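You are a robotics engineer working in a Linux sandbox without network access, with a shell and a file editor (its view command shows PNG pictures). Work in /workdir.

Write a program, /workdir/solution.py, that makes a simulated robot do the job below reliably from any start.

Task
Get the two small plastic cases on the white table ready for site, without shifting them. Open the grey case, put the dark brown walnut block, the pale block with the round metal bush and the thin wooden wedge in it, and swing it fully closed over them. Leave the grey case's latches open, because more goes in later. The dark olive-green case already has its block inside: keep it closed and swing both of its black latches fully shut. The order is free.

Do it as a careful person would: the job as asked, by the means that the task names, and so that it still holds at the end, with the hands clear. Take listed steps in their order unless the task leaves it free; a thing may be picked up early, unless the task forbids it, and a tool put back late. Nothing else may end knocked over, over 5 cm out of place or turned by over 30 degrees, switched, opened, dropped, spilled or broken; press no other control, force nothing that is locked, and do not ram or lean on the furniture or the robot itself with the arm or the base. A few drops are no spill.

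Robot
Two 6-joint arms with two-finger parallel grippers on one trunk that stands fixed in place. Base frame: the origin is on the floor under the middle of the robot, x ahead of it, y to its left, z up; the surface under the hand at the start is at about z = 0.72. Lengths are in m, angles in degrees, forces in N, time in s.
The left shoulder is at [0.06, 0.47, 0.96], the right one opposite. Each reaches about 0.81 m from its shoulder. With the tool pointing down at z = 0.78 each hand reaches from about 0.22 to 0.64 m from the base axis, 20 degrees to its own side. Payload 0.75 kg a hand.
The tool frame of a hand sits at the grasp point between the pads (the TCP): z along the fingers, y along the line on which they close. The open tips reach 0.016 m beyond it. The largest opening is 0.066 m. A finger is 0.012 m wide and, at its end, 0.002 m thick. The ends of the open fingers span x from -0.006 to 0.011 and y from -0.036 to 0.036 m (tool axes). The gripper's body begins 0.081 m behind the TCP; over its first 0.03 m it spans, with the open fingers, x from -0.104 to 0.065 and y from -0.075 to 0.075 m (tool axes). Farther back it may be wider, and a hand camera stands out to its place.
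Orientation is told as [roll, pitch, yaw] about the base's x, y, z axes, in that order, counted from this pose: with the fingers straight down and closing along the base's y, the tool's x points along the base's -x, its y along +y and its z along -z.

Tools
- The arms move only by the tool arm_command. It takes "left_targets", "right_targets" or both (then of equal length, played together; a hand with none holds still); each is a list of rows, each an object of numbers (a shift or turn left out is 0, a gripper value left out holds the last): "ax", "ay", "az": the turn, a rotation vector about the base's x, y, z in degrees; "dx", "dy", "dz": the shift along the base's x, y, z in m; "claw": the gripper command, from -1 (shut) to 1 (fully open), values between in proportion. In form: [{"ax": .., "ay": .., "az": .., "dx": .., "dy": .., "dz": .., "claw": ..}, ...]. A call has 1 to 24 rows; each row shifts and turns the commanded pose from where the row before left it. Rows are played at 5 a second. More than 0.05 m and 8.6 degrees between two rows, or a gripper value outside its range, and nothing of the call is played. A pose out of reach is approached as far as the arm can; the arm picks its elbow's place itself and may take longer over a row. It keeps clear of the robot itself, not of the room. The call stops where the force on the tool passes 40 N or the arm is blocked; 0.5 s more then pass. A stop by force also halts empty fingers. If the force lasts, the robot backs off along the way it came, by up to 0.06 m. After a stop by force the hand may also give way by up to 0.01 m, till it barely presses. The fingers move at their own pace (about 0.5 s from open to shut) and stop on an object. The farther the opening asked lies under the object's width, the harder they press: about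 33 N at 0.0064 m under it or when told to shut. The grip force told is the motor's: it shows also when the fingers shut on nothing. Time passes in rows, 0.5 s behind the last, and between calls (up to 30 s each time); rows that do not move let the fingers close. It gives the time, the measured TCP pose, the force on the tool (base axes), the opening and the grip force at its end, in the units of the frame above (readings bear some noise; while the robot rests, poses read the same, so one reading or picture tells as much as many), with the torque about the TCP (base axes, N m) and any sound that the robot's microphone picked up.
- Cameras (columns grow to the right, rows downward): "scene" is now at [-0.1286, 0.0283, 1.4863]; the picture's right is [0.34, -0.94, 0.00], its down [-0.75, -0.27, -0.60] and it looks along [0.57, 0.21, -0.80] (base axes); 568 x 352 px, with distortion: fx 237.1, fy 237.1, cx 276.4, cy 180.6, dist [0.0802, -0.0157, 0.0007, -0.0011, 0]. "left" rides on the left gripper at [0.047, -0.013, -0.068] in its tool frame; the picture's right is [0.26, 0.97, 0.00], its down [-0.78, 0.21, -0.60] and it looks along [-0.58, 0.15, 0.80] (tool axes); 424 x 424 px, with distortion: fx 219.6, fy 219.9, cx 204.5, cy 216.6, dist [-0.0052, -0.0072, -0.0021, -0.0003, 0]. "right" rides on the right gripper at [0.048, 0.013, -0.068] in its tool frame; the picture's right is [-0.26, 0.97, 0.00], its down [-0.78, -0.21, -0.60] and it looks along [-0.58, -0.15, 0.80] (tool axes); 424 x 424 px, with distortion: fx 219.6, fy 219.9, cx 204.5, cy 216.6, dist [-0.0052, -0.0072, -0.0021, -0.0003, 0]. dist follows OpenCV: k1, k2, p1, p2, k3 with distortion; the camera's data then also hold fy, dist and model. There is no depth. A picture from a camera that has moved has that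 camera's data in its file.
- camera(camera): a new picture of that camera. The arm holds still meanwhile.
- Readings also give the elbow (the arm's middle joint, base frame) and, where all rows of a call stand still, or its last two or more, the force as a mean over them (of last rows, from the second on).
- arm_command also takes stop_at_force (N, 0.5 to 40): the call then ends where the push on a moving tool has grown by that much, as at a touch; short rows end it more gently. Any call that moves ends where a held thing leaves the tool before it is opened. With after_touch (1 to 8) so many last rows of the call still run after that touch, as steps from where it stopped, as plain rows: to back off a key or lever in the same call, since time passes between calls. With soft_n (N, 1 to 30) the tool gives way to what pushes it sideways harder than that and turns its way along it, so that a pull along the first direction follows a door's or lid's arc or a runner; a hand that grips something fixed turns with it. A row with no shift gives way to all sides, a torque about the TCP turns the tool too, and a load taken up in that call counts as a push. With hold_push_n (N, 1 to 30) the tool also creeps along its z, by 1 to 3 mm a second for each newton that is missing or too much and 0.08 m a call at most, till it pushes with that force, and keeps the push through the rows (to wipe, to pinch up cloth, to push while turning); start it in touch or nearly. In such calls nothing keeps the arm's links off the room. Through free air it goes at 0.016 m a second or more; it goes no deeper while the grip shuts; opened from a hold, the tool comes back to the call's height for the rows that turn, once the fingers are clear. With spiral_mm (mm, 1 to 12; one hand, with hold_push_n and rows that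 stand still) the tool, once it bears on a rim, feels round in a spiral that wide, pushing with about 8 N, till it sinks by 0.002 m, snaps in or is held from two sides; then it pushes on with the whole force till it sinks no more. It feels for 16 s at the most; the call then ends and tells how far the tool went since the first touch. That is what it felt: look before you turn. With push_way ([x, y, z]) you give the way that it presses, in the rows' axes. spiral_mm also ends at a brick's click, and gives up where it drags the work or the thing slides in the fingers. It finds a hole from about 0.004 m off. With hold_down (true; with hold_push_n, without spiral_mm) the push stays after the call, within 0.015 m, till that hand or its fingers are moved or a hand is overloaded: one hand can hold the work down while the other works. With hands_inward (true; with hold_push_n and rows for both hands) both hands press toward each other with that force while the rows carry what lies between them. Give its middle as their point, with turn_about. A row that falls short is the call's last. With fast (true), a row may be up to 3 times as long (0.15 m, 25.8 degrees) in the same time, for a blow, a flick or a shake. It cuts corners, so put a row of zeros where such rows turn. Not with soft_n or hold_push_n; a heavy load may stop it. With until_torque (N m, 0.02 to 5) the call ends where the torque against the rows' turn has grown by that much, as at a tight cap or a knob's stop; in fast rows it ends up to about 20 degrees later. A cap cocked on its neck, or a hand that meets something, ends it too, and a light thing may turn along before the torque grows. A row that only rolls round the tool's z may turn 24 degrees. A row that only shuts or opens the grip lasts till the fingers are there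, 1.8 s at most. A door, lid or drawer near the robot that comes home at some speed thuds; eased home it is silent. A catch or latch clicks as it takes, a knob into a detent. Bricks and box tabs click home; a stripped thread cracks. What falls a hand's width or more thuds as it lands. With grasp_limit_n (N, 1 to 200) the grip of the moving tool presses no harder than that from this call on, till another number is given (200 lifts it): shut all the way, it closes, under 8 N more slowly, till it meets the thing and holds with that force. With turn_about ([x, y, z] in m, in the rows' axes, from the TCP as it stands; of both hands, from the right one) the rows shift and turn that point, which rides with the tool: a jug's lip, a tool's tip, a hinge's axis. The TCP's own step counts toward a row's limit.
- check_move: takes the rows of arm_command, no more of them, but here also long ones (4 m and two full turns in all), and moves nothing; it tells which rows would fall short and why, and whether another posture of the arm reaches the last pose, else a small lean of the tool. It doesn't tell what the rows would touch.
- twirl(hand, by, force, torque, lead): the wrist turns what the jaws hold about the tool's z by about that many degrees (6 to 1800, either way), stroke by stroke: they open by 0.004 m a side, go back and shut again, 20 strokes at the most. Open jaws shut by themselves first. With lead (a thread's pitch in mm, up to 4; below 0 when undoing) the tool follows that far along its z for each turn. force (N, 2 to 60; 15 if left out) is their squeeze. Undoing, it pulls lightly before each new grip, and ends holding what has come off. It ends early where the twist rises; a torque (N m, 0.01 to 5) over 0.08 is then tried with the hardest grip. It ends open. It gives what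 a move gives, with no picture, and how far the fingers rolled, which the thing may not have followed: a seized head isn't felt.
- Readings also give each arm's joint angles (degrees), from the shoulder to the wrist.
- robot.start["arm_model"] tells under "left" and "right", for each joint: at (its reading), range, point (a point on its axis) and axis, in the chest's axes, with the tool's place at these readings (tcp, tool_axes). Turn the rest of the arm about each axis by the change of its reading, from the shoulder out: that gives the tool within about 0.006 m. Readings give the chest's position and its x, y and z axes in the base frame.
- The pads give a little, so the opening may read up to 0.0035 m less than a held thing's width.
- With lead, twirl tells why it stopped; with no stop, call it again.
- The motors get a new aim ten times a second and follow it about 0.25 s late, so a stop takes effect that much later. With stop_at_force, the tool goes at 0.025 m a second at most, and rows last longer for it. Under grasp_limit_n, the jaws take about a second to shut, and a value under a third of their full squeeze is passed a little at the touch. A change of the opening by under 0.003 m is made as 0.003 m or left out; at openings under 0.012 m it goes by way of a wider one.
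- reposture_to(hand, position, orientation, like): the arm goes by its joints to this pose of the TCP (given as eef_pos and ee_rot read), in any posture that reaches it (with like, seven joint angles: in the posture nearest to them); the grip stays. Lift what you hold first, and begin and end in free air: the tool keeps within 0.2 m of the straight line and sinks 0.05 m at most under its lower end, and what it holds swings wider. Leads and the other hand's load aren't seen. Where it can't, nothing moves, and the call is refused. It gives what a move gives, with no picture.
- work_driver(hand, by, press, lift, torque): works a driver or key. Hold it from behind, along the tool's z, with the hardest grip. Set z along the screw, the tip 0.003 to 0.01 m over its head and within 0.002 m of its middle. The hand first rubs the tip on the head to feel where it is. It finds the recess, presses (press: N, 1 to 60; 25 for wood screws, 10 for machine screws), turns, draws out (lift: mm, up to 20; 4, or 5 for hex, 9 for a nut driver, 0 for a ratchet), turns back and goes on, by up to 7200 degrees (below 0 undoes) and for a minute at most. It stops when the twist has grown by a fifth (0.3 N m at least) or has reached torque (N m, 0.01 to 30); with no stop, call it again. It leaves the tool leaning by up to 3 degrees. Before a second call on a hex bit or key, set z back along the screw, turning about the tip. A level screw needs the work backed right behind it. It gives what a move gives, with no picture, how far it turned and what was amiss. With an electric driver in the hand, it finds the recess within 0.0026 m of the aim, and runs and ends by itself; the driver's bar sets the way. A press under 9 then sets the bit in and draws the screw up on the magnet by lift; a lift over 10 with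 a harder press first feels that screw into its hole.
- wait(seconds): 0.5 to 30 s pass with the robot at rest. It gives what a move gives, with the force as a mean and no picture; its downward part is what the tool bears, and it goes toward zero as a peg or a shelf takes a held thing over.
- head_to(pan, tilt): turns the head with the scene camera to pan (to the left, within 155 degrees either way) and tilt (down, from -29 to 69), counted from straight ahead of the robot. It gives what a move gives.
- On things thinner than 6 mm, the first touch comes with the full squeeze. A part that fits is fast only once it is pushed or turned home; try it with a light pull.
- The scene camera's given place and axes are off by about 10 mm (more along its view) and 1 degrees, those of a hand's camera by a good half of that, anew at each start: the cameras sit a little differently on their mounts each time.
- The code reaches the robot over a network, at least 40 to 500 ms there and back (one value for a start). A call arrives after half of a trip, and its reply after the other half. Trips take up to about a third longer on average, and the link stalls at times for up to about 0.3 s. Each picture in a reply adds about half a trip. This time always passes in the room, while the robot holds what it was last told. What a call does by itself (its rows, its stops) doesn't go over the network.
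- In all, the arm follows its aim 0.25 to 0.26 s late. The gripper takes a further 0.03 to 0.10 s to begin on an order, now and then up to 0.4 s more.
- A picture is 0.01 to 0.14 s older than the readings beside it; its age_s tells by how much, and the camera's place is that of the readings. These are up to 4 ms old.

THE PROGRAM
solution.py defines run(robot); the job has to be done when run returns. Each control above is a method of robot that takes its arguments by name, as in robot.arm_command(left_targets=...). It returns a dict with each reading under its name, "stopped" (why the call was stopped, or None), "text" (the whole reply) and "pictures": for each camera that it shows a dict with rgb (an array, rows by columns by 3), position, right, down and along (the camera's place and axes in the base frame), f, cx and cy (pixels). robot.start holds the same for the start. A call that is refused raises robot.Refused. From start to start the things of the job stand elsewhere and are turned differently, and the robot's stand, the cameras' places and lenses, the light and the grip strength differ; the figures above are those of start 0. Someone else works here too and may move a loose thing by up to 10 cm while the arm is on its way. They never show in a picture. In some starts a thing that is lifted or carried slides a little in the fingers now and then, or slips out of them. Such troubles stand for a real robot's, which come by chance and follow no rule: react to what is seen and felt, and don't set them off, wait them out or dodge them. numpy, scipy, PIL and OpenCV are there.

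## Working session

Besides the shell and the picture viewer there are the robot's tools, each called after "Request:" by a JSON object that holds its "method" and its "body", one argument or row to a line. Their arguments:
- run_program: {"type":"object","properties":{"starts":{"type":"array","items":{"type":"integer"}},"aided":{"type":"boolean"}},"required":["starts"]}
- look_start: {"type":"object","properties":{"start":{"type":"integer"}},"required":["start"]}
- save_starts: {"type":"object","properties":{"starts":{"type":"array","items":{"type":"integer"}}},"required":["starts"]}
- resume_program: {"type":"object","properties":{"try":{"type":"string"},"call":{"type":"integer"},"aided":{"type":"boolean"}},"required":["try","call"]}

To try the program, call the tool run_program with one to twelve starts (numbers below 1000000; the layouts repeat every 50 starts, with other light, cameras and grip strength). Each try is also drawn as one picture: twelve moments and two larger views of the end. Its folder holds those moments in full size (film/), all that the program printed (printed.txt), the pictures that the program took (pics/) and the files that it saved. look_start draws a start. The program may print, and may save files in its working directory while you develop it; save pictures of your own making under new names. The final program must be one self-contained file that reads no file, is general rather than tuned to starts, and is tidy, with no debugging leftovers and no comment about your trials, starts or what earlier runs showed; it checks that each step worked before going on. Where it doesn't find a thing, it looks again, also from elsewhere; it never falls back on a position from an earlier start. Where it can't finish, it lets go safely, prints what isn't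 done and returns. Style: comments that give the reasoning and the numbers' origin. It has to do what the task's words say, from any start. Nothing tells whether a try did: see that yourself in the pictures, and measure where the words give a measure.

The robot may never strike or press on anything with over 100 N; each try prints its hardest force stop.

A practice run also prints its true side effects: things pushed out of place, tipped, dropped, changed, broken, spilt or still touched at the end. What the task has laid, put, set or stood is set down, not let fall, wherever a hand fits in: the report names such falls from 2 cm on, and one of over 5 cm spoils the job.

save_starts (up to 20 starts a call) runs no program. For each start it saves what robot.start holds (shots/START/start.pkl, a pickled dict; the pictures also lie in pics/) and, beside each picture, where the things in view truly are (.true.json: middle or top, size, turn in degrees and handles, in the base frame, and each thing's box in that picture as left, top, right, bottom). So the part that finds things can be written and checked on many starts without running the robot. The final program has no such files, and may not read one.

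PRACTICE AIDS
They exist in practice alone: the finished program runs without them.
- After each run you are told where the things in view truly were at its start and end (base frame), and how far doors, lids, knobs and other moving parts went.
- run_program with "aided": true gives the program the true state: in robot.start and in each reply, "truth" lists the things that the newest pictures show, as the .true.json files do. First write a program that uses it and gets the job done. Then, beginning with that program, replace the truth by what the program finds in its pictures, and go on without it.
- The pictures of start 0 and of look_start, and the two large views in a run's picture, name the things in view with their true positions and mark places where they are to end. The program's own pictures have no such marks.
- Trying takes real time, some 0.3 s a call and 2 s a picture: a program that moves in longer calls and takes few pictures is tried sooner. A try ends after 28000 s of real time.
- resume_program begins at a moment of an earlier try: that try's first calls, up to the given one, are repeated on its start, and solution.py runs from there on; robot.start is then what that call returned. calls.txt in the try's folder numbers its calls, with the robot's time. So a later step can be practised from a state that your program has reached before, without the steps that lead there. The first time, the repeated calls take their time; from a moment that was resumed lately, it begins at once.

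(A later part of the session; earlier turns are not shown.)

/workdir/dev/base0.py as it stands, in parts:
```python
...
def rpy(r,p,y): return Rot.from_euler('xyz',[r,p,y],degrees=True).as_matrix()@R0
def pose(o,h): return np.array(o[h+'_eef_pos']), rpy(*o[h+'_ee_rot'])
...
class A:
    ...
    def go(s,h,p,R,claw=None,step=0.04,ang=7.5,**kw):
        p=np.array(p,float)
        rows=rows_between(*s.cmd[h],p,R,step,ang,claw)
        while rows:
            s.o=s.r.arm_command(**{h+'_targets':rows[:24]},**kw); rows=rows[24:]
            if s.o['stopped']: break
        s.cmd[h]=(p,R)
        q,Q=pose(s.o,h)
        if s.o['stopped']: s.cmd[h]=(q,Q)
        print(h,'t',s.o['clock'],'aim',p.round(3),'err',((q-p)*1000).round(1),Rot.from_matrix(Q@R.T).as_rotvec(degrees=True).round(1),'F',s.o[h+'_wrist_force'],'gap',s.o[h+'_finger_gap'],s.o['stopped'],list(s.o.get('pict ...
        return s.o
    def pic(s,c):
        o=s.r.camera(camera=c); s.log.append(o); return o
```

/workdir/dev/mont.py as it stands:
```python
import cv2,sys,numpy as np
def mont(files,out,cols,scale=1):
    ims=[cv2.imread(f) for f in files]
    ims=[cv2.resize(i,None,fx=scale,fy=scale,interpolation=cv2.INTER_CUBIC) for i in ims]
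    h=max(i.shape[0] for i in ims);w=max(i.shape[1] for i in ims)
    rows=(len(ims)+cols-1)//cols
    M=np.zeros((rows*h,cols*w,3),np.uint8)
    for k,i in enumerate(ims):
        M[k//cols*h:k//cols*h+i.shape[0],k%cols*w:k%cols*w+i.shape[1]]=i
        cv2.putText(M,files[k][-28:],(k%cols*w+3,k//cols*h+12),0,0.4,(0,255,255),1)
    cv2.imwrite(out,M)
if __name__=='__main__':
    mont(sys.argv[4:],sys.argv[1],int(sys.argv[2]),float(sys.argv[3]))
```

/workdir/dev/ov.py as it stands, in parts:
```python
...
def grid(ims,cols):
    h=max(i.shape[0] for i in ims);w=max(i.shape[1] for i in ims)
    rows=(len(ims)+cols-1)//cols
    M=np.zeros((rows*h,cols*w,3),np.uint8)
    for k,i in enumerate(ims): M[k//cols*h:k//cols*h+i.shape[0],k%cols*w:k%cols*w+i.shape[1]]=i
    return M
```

View /workdir/dev/m1.png

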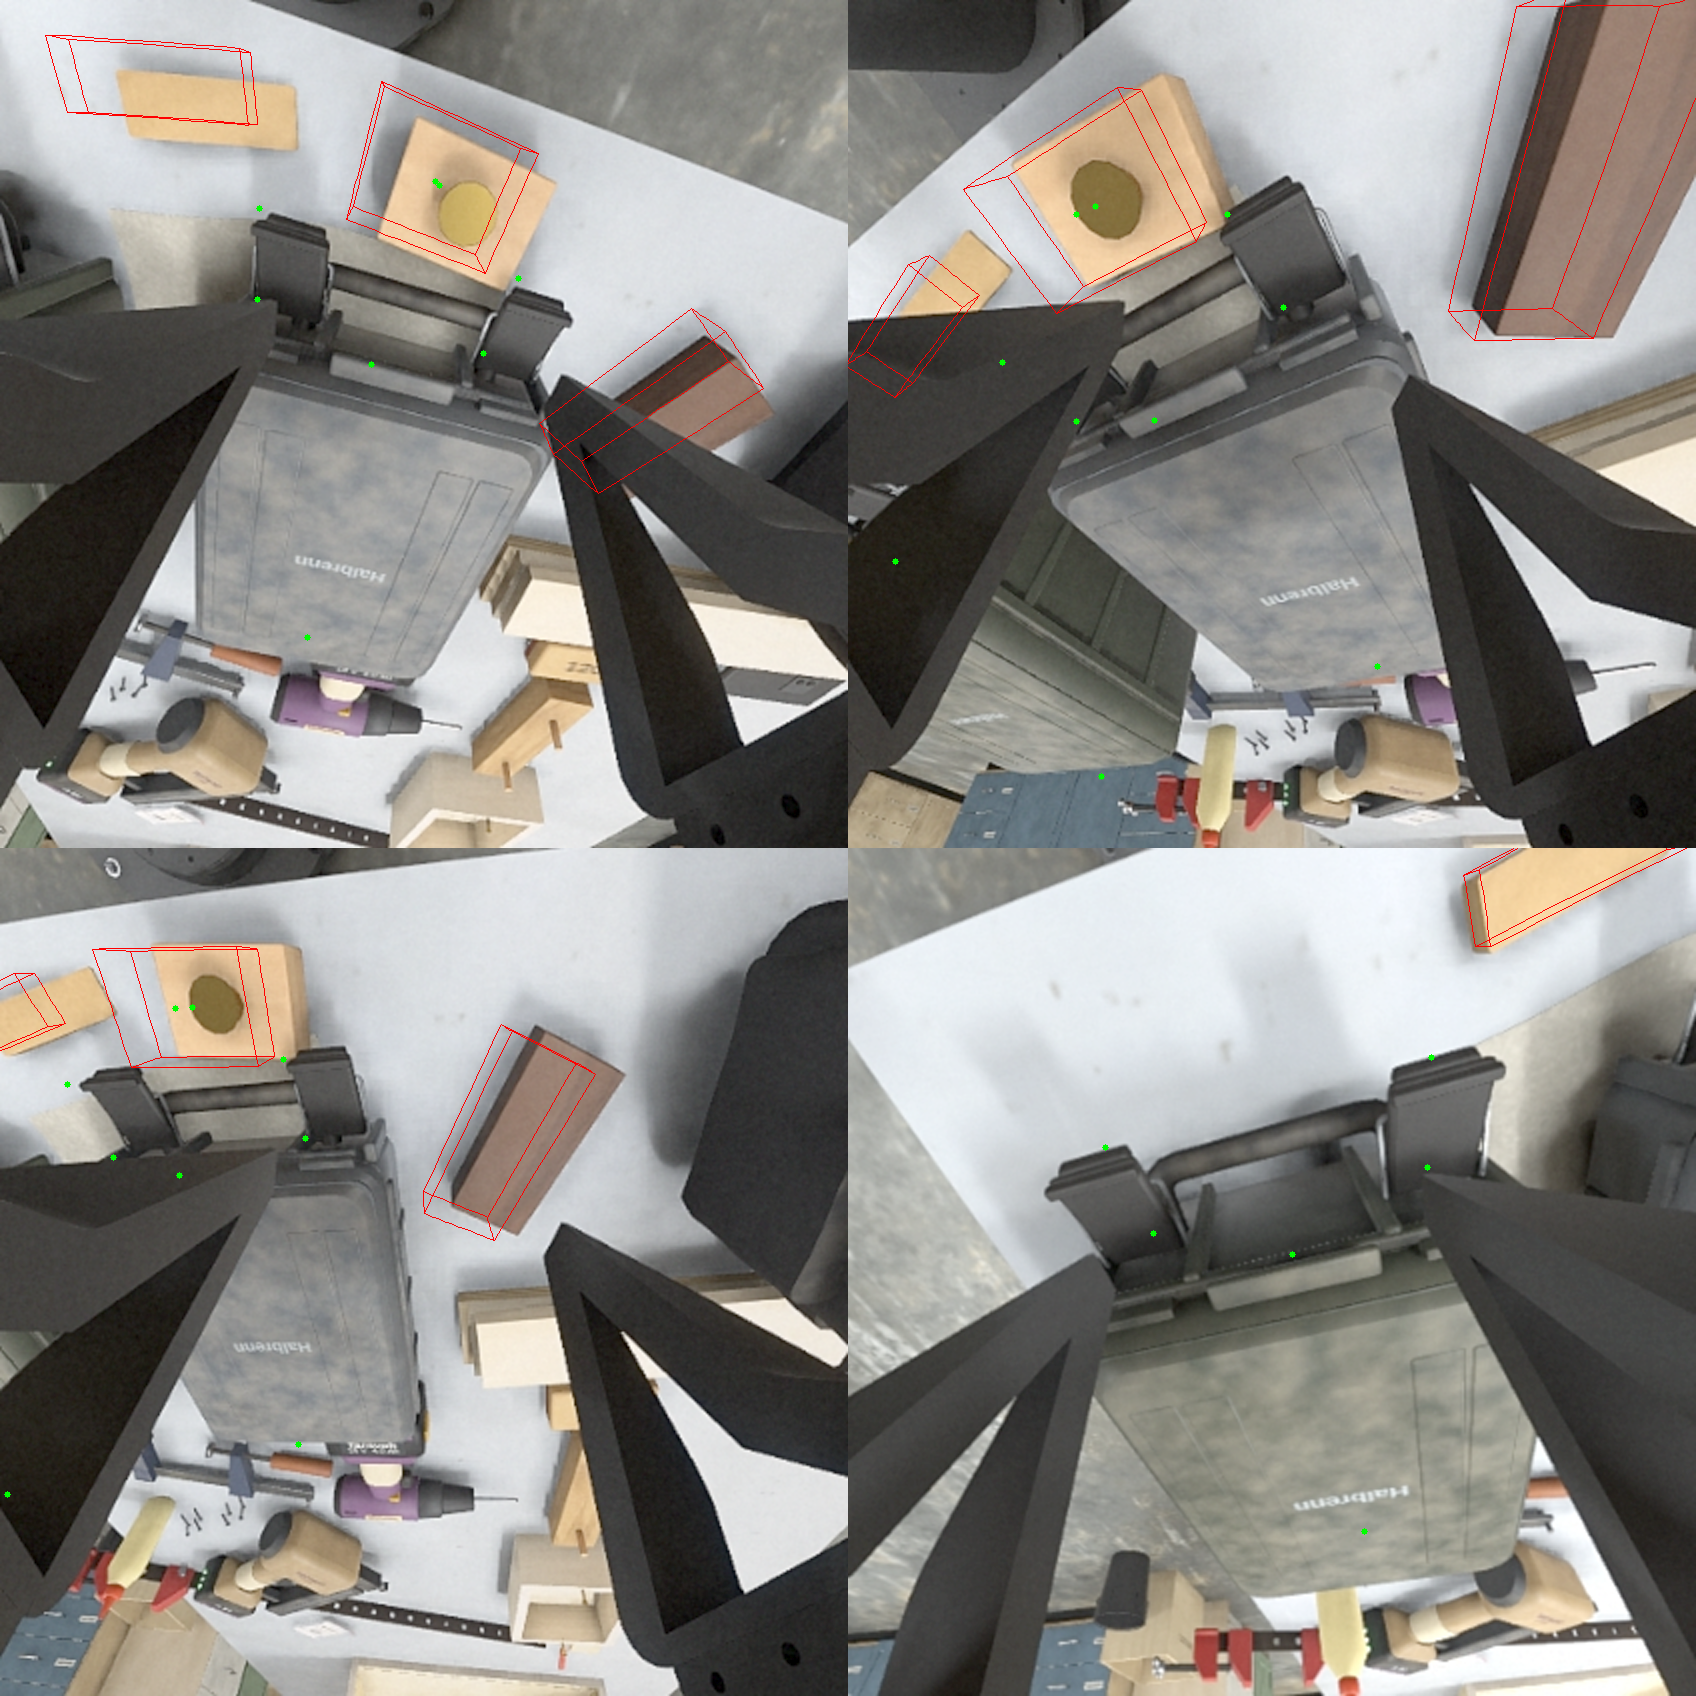

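View /workdir/dev/m2.png

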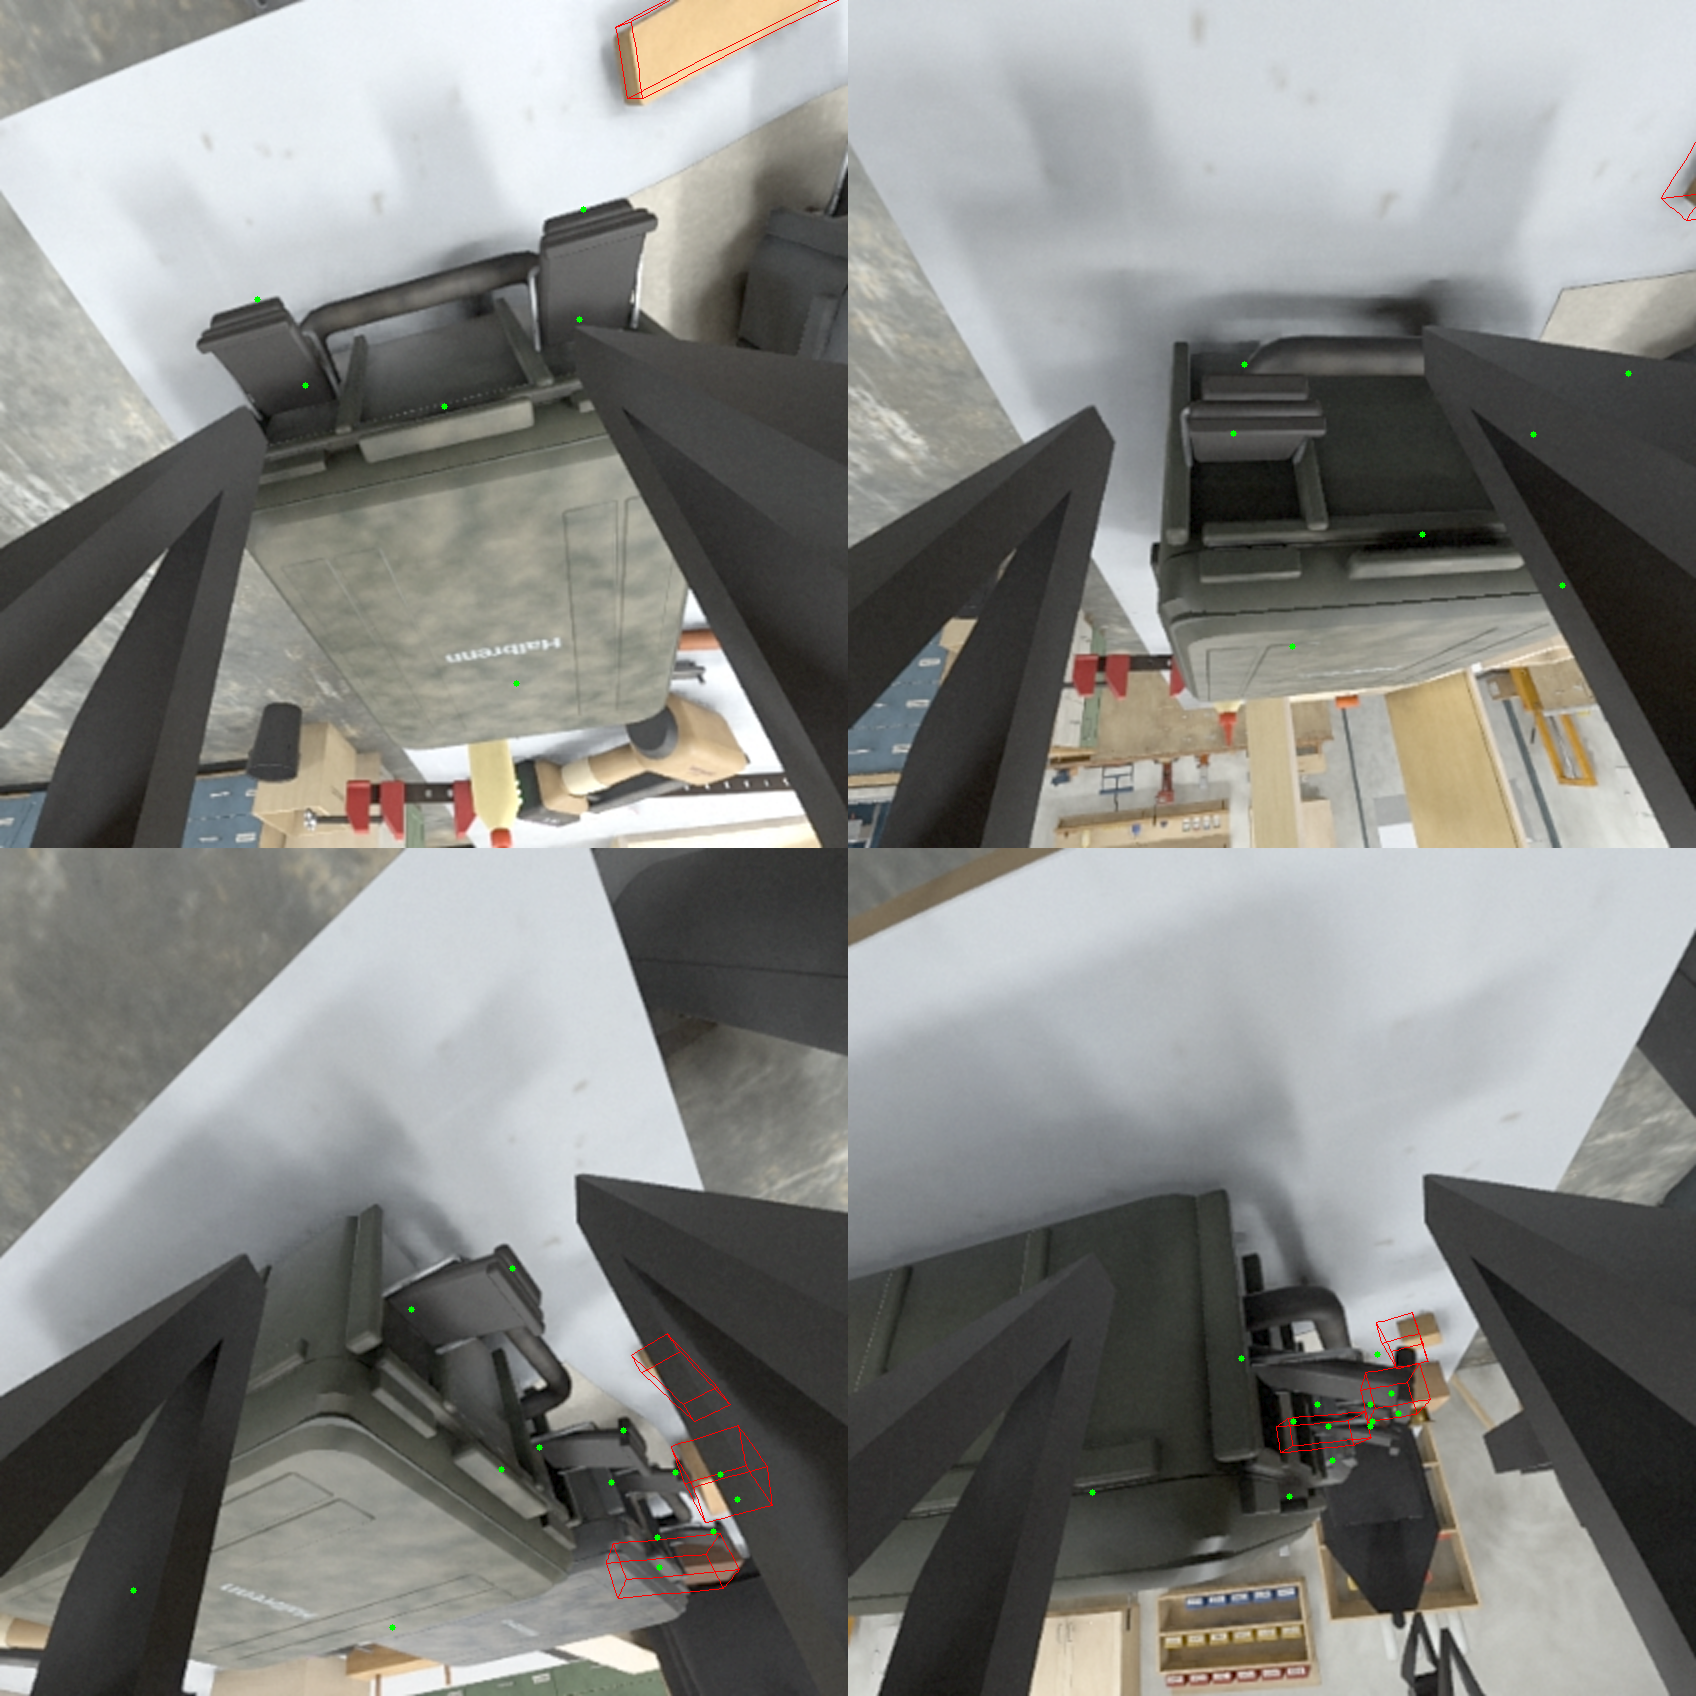

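```bash
cd /workdir; cat dev/base0.py > solution.py; cat >> solution.py <<'E'
def run(robot):
    a=A(robot)
    def V(h,p,r,claw=None):
        o=a.go(h,p,rpy(*r),claw); q=a.pic(h); q['read']=o; q['hand']=h
    # fingers over the white table
    for h,p in (('left',[0.27,0.44,0.86]),('right',[0.27,-0.02,0.90])):
        V(h,[p[0],p[1],0.98],(0,15,0))
        V(h,p,(0,35,0))
        for c in (0.5,0,-0.5,-1,1):
            robot.arm_command(**{h+'_targets':[dict(claw=c)]*4}); V(h,p,(0,35,0))
        V(h,[p[0],p[1],0.98],(0,15,0))
    V('right',[0.33,-0.2,1.0],(0,15,20))
    for p,r in [([0.33,0.25,1.0],(0,15,0)),([0.38,0.25,1.0],(0,25,-15)),([0.45,0.25,1.0],(0,25,-15)),([0.42,0.25,0.93],(0,25,-15)),([0.42,0.25,0.88],(0,25,-15)),
                ([0.38,0.25,0.88],(0,10,-15)),([0.34,0.25,0.88],(0,0,-15)),([0.30,0.25,0.88],(0,-10,-15)),([0.30,0.25,0.83],(0,-20,-15)),([0.29,0.25,0.82],(0,-35,-15)),
                ([0.31,0.20,0.84],(0,-10,-15)),([0.33,0.15,0.86],(0,0,10)),([0.36,0.13,0.90],(0,0,30)),([0.36,0.22,0.92],(0,10,0)),([0.33,0.33,0.86],(0,0,-30)),([0.36,0.36,0.85],(0,0,-60)),
                ([0.39,0.40,0.85],(0,0,-90)),([0.45,0.40,0.92],(0,10,-60)),([0.45,0.40,1.0],(0,15,-40)),([0.35,0.35,1.08],(0,15,-20)),([0.33,0.15,1.05],(0,15,-30)),([0.33,0.35,1.05],(0,15,0))]:
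        V('left',p,r)
    for p,r in [([0.33,-0.04,1.02],(0,15,15)),([0.42,-0.04,1.02],(0,25,15)),([0.42,-0.04,0.94],(0,25,15)),([0.36,-0.04,0.92],(0,10,15)),([0.30,-0.04,0.90],(0,0,15)),([0.28,-0.04,0.85],(0,-15,15)),([0.28,-0.06,0.82],(0,-30,20)),
                ([0.30,-0.12,0.84],(0,-5,40)),([0.33,-0.18,0.86],(0,0,60)),([0.40,-0.2,0.90],(0,10,90)),([0.42,-0.2,1.0],(0,15,60)),([0.33,0.03,0.95],(0,10,20)),([0.33,-0.3,1.05],(0,10,40))]:
        V('right',p,r)
    a.pic('scene')
    pickle.dump(a.log,open('log.pkl','wb'))
E
cat > dev/t2.py <<'E'
import sys; sys.path.insert(0,'dev')
from ov import *
for s in range(0,40,4):
    st=pickle.load(open(f'shots/{s}/start.pkl','rb'))
    from base0 import pose
    for h in ('left','right'):
        p,R=pose(st,h); j=st['pictures'][h]
        print(s,h,((j['position']-p)@R).round(4),(j['along']@R).round(3),(j['right']@R).round(3),j['f'],j['cx'],j['cy'],j['dist'],j['rgb'].shape)
    j=st['pictures']['scene'];print('     scene',j['position'],j['f'],j['cx'],j['cy'],j['dist'],j['rgb'].shape)
E
python3 dev/t2.py; python3 dev/mont.py dev/m1.png 4 1 $(for i in 1 2 3 4 5 6 7 8 9 10 11 12; do echo shots/$i/pics/000_left.png; done)
```

```text
0 left [ 0.047  -0.0121 -0.0668] [-0.575  0.153  0.803] [0.258 0.966 0.001] 219.6 204.5 216.6 [-0.0052 -0.0072 -0.0021 -0.0003  0.    ] (424, 424, 3)
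0 right [ 0.0482  0.0117 -0.0685] [-0.576 -0.153  0.803] [-0.255  0.967  0.001] 219.6 204.5 216.6 [-0.0052 -0.0072 -0.0021 -0.0003  0.    ] (424, 424, 3)
     scene [-0.1286  0.0283  1.4863] 237.1 276.4 180.6 [ 0.0802 -0.0157  0.0007 -0.0011  0.    ] (352, 568, 3)
4 left [ 0.0484 -0.0124 -0.0662] [-0.577  0.152  0.803] [0.256 0.967 0.   ] 219.6 204.5 216.6 [-0.0052 -0.0072 -0.0021 -0.0003  0.    ] (424, 424, 3)
4 right [ 0.0459  0.0124 -0.069 ] [-0.577 -0.154  0.802] [-0.257  0.966  0.   ] 219.6 204.5 216.6 [-0.0052 -0.0072 -0.0021 -0.0003  0.    ] (424, 424, 3)
     scene [-0.116   0.0134  1.4985] 287.2 276.4 180.6 [ 0.0802 -0.0157  0.0007 -0.0011  0.    ] (352, 568, 3)
8 left [ 0.0473 -0.0121 -0.0668] [-0.576  0.153  0.803] [ 0.255  0.967 -0.001] 219.6 204.5 216.6 [-0.0052 -0.0072 -0.0021 -0.0003  0.    ] (424, 424, 3)
8 right [ 0.0478  0.0118 -0.0686] [-0.577 -0.153  0.802] [-0.256  0.967 -0.   ] 219.6 204.5 216.6 [-0.0052 -0.0072 -0.0021 -0.0003  0.    ] (424, 424, 3)
     scene [-0.1275 -0.0022  1.4819] 249.0 276.4 180.6 [ 0.0802 -0.0157  0.0007 -0.0011  0.    ] (352, 568, 3)
12 left [ 0.0485 -0.0123 -0.0663] [-0.577  0.153  0.802] [ 0.255  0.967 -0.   ] 219.6 204.5 216.6 [-0.0052 -0.0072 -0.0021 -0.0003  0.    ] (424, 424, 3)
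12 right [ 0.0463  0.0129 -0.0694] [-0.578 -0.153  0.802] [-0.255  0.967  0.   ] 219.6 204.5 216.6 [-0.0052 -0.0072 -0.0021 -0.0003  0.    ] (424, 424, 3)
     scene [-0.1272  0.0185  1.4846] 208.3 276.4 180.6 [ 0.0802 -0.0157  0.0007 -0.0011  0.    ] (352, 568, 3)
16 left [ 0.0473 -0.0138 -0.0662] [-0.578  0.152  0.802] [0.255 0.967 0.001] 219.6 204.5 216.6 [-0.0052 -0.0072 -0.0021 -0.0003  0.    ] (424, 424, 3)
16 right [ 0.0482  0.0136 -0.0689] [-0.576 -0.153  0.803] [-0.257  0.966 -0.   ] 219.6 204.5 216.6 [-0.0052 -0.0072 -0.0021 -0.0003  0.    ] (424, 424, 3)
     scene [-0.1375  0.0384  1.4818] 244.8 276.4 180.6 [ 0.0802 -0.0157  0.0007 -0.0011  0.    ] (352, 568, 3)
20 left [ 0.0471 -0.0128 -0.0666] [-0.576  0.153  0.803] [ 0.256  0.967 -0.   ] 219.6 204.5 216.6 [-0.0052 -0.0072 -0.0021 -0.0003  0.    ] (424, 424, 3)
20 right [ 0.0487  0.0125 -0.0683] [-0.576 -0.153  0.803] [-0.256  0.967  0.001] 219.6 204.5 216.6 [-0.0052 -0.0072 -0.0021 -0.0003  0.    ] (424, 424, 3)
     scene [-0.1365  0.0173  1.475 ] 244.0 276.4 180.6 [ 0.0802 -0.0157  0.0007 -0.0011  0.    ] (352, 568, 3)
24 left [ 0.0464 -0.012  -0.0665] [-0.577  0.151  0.803] [0.256 0.967 0.002] 219.6 204.5 216.6 [-0.0052 -0.0072 -0.0021 -0.0003  0.    ] (424, 424, 3)
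24 right [ 0.0488  0.0119 -0.0691] [-0.578 -0.154  0.802] [-0.256  0.967  0.001] 219.6 204.5 216.6 [-0.0052 -0.0072 -0.0021 -0.0003  0.    ] (424, 424, 3)
     scene [-0.1356  0.0423  1.4858] 209.0 276.4 180.6 [ 0.0802 -0.0157  0.0007 -0.0011  0.    ] (352, 568, 3)
28 left [ 0.0479 -0.0128 -0.067 ] [-0.578  0.152  0.802] [0.256 0.967 0.002] 219.6 204.5 216.6 [-0.0052 -0.0072 -0.0021 -0.0003  0.    ] (424, 424, 3)
28 right [ 0.0467  0.0129 -0.0686] [-0.578 -0.154  0.801] [-0.256  0.967  0.001] 219.6 204.5 216.6 [-0.0052 -0.0072 -0.0021 -0.0003  0.    ] (424, 424, 3)
     scene [-0.1253  0.0301  1.4911] 253.2 276.4 180.6 [ 0.0802 -0.0157  0.0007 -0.0011  0.    ] (352, 568, 3)
32 left [ 0.0484 -0.0124 -0.0667] [-0.578  0.152  0.802] [0.256 0.967 0.001] 219.6 204.5 216.6 [-0.0052 -0.0072 -0.0021 -0.0003  0.    ] (424, 424, 3)
32 right [ 0.0461  0.0129 -0.0689] [-0.576 -0.154  0.803] [-0.256  0.967  0.001] 219.6 204.5 216.6 [-0.0052 -0.0072 -0.0021 -0.0003  0.    ] (424, 424, 3)
     scene [-0.1149  0.0018  1.4985] 278.8 276.4 180.6 [ 0.0802 -0.0157  0.0007 -0.0011  0.    ] (352, 568, 3)
36 left [ 0.0479 -0.0134 -0.0669] [-0.576  0.153  0.803] [ 0.256  0.967 -0.001] 219.6 204.5 216.6 [-0.0052 -0.0072 -0.0021 -0.0003  0.    ] (424, 424, 3)
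36 right [ 0.0473  0.0135 -0.0689] [-0.576 -0.152  0.803] [-0.255  0.967 -0.001] 219.6 204.5 216.6 [-0.0052 -0.0072 -0.0021 -0.0003  0.    ] (424, 424, 3)
     scene [-0.1289  0.005   1.4806] 281.3 276.4 180.6 [ 0.0802 -0.0157  0.0007 -0.0011  0.    ] (352, 568, 3)
```

Request:
{"method": "run_program", "body": {
  "starts": [0],
  "aided": true
}}

```text
start 0: the program ran to its end; ended at 94 s after 115 calls; force stops 0; side effects: none; picture: runs/004_start0/film.png
truly, at the start (base frame, m): rough walnut block middle [0.409, 0.458, 0.74], turned -28.0 degrees; bushed block middle [0.309, 0.268, 0.741], turned 85.0 degrees; left latch middle [0.374, 0.03, 0.804], turned to 70.0 degrees (shut 0.0, open 70.0); right latch middle [0.374, -0.111, 0.804], turned to 70.0 degrees (shut 0.0, open 70.0); oak wedge middle [0.303, 0.121, 0.729], turned 101.0 degrees; left latch middle [0.364, 0.324, 0.765], turned to 70.0 degrees (shut 0.0, open 70.0); brass bush middle [0.308, 0.268, 0.765], slid to 0.0 (shut 0.0, open 0.016); pull jig case lid middle [0.537, 0.255, 0.815], turned to -0.0 degrees (shut 0.0, open 105.0); hinge jig case lid middle [0.548, -0.04, 0.854], turned to -0.0 degrees (shut 0.0, open 105.0); right latch middle [0.365, 0.183, 0.765], turned to 70.0 degrees (shut 0.0, open 70.0); pull jig case middle [0.519, 0.255, 0.757], turned -90.0 degrees; shop rag middle [0.468, 0.201, 0.721], its own corners [[0.613, 0.09, 0.721], [0.572, 0.345, 0.721], [0.332, 0.31, 0.721], [0.373, 0.054, 0.721]], 100% lying open; hinge jig case middle [0.529, -0.04, 0.776], turned -90.0 degrees; nut driver middle [0.335, 0.629, 0.853], turned 90.0 degrees; battery pack middle [0.712, 0.31, 0.758], turned 90.0 degrees
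truly, at the end (base frame, m): rough walnut block middle [0.409, 0.458, 0.74], turned -28.0 degrees; bushed block middle [0.309, 0.268, 0.741], turned 85.0 degrees; left latch middle [0.374, 0.03, 0.804], turned to 70.0 degrees (shut 0.0, open 70.0); right latch middle [0.374, -0.111, 0.804], turned to 70.0 degrees (shut 0.0, open 70.0); oak wedge middle [0.303, 0.121, 0.729], turned 101.0 degrees; left latch middle [0.364, 0.324, 0.765], turned to 70.0 degrees (shut 0.0, open 70.0); brass bush middle [0.308, 0.268, 0.765], slid to 0.0 (shut 0.0, open 0.016); nut driver middle [0.335, 0.629, 0.853], turned 90.0 degrees; pull jig case lid middle [0.537, 0.255, 0.815], turned to -0.0 degrees (shut 0.0, open 105.0); right latch middle [0.365, 0.183, 0.765], turned to 70.0 degrees (shut 0.0, open 70.0); nut driver middle [0.44, 0.629, 0.853], turned 90.0 degrees; pull jig case middle [0.519, 0.255, 0.757], turned -90.0 degrees; shop rag middle [0.468, 0.201, 0.721], its own corners [[0.613, 0.09, 0.721], [0.572, 0.345, 0.721], [0.332, 0.31, 0.721], [0.373, 0.054, 0.721]], 100% lying open; hinge jig case lid middle [0.548, -0.04, 0.854], turned to -0.0 degrees (shut 0.0, open 105.0)
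truly, parts that move: left latch turns from 0 (shut) to 70 (open) degrees: 70 at the start, 70 to 70 on the way, 70 at the end; right latch turns from 0 (shut) to 70 (open) degrees: 70 at the start, 70 to 70 on the way, 70 at the end; left latch turns from 0 (shut) to 70 (open) degrees: 70 at the start, 70 to 70 on the way, 70 at the end; brass bush slides from 0 (shut) to 16 (open) mm: 0 at the start, 0 to 0 on the way, 0 at the end; pull jig case lid turns from 0 (shut) to 105 (open) degrees: -0 at the start, -0 to -0 on the way, -0 at the end; hinge jig case lid turns from 0 (shut) to 105 (open) degrees: -0 at the start, -0 to -0 on the way, -0 at the end; right latch turns from 0 (shut) to 70 (open) degrees: 70 at the start, 70 to 70 on the way, 70 at the end
ne []
left t 58.1 aim [0.36 0.22 0.92] err [ 0.4  0.  -9.4] [0.8 0.3 0.5] F [12.5, -10.0, -3.0] gap 0.066 None []
left t 60.1 aim [0.33 0.33 0.86] err [-2.6  0.1 -3.6] [0.1 1.3 0.3] F [11.5, -7.4, -3.8] gap 0.066 None []
left t 61.7 aim [0.36 0.36 0.85] err [-5.3 -0.6  3.1] [-0.6  1.   0.2] F [-10.0, 2.9, 3.2] gap 0.066 None []
left t 63.3 aim [0.39 0.4  0.85] err [-2.4 -0.2  3.6] [-0.7  1.2  0.2] F [-11.0, 2.2, 0.2] gap 0.066 None []
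left t 65.3 aim [0.45 0.4  0.92] err [-3.   0.7  1. ] [-1.1  0.7 -0.2] F [-13.9, 3.8, -1.8] gap 0.066 None []
left t 66.7 aim [0.45 0.4  1.  ] err [-2.1  0.3  1.2] [-0.7  0.4 -0.3] F [-14.8, 3.0, -4.9] gap 0.066 None []
left t 68.3 aim [0.35 0.35 1.08] err [ 5.9  1.6 -4.3] [-0.1  1.  -0.1] F [14.1, -4.7, 3.6] gap 0.066 None []
left t 70.3 aim [0.33 0.15 1.05] err [0.8 3.1 1.5] [-0.3 -0.2  0.3] F [-12.4, 13.6, -7.5] gap 0.066 None []
left t 72.1 aim [0.33 0.35 1.05] err [ 3.8 -4.  -1.8] [0.3 0.8 0. ] F [13.0, -4.4, 4.7] gap 0.066 None []
right t 74.1 aim [ 0.33 -0.04  1.02] err [ 0.  -0.4  4.4] [ 0.4 -0.2 -0.3] F [-13.9, -20.2, -7.4] gap 0.0658 None []
right t 75.1 aim [ 0.42 -0.04  1.02] err [-86.7   0.5   3.3] [ 3.1 -9.1 -0.2] F [-8.5, -11.1, -2.6] gap 0.0658 None []
right t 76.6 aim [ 0.42 -0.04  0.94] err [-88.6  -0.9 -13.8] [ 1.4 -7.7 -0.4] F [19.2, 24.5, 1.8] gap 0.0658 None []
right t 78.0 aim [ 0.36 -0.04  0.92] err [-86.3  -2.3 -10.6] [ 1.6 -7.9  0.2] F [9.0, 16.0, -1.8] gap 0.0658 None []
right t 79.2 aim [ 0.3  -0.04  0.9 ] err [-87.2  -4.1  -8.7] [ 1.5 -8.4  0.2] F [3.9, 16.0, -3.1] gap 0.0658 None []
right t 80.6 aim [ 0.28 -0.04  0.85] err [-86.   -2.3   8.7] [ 3.1 -9.1 -0.2] F [0.4, 2.3, 5.5] gap 0.0658 None []
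right t 81.8 aim [ 0.28 -0.06  0.82] err [-85.9   9.4  24.6] [ 1.3 -1.2 -2.6] F [-0.1, 3.6, 3.9] gap 0.0658 None []
right t 83.6 aim [ 0.3  -0.12  0.84] err [-90.1   4.6  10.7] [-1.  -0.7 -2.4] F [0.5, 0.2, -9.8] gap 0.0658 None []
right t 85.3 aim [ 0.33 -0.18  0.86] err [-87.1   9.4  15.6] [ 0.3 -0.2 -2.5] F [6.5, 10.9, -5.2] gap 0.0658 None []
right t 87.1 aim [ 0.4 -0.2  0.9] err [-90.7   9.7  23.2] [ 1.4 -0.2 -2.7] F [-9.3, -10.7, -1.6] gap 0.0658 None []
right t 88.9 aim [ 0.42 -0.2   1.  ] err [-87.8   9.3  21.6] [ 0.7 -1.1 -1.9] F [-10.6, -11.1, -6.0] gap 0.0658 None []
right t 91.1 aim [0.33 0.03 0.95] err [-86.1   7.2  20.5] [-1.  -1.8 -2.3] F [-9.0, -23.9, -7.2] gap 0.0658 None []
right t 93.7 aim [ 0.33 -0.3   1.05] err [-84.2  16.3  19.5] [-0.1 -0.8 -2.6] F [8.5, 9.0, 3.5] gap 0.0658 None []
```

View /workdir/dev/m1.png

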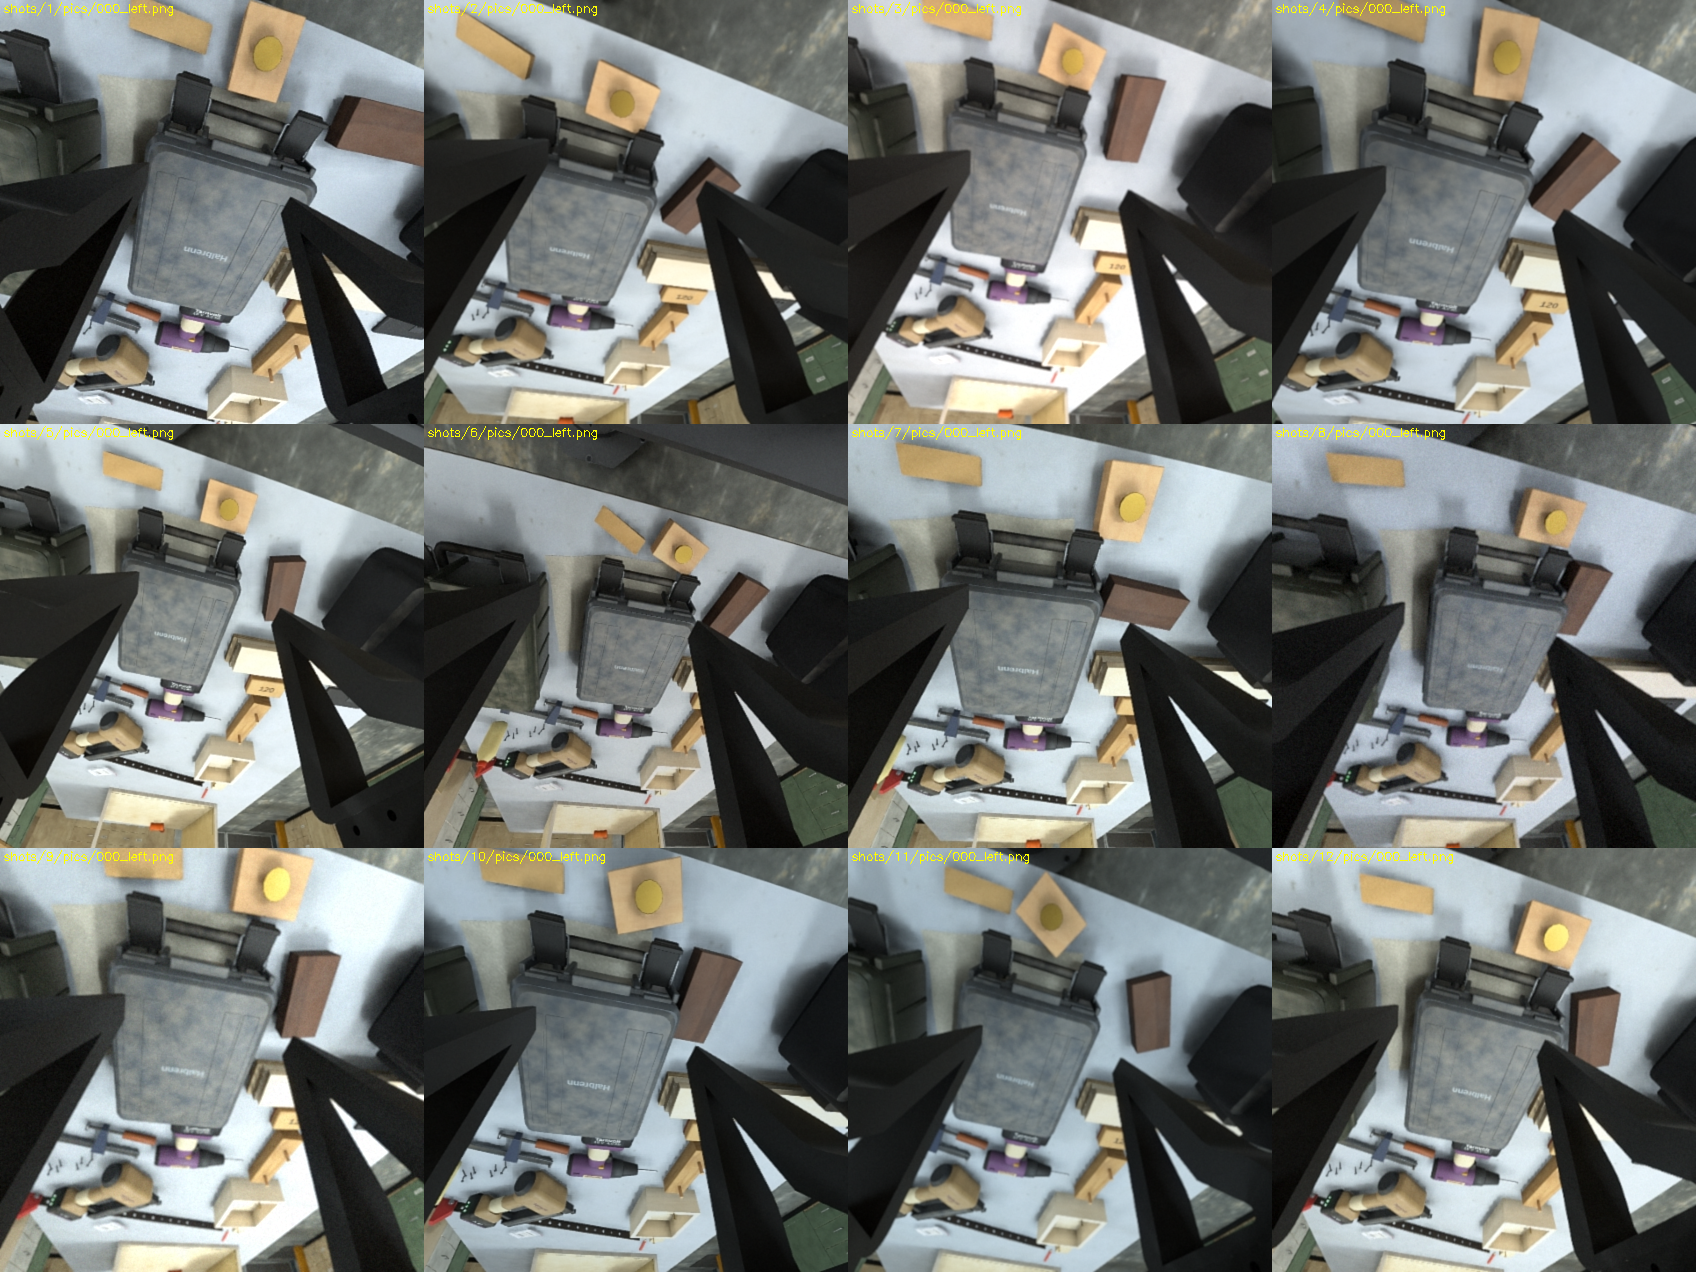

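```bash
cd /workdir; cp runs/004_start0/log.pkl dev/log4.pkl; cp runs/003_start0/log.pkl dev/log3.pkl; cat > dev/t1.py <<'E'
import sys; sys.path.insert(0,'dev')
from ov import *
L=pickle.load(open('dev/log4.pkl','rb'))
ims=[]
for k,o in enumerate(L):
    for c,p in o['pictures'].items():
        im=p['rgb'][...,::-1].copy()[:424,:424]; cv2.putText(im,str(k),(3,20),0,0.7,(0,0,255),2); ims.append(im)
        if k<17: print(k,o['read'][c+'_finger_gap'])
cv2.imwrite('dev/m1.png',grid(ims[:16],4))
cv2.imwrite('dev/m2.png',grid(ims[17:37],5))
E
python3 dev/t1.py
```

```text
0 0.066
1 0.066
2 0.0499
3 0.033
4 0.0169
5 0.0
6 0.066
7 0.066
8 0.066
9 0.066
10 0.0499
11 0.033
12 0.0169
13 0.0
14 0.0658
15 0.0658
16 0.0658
```

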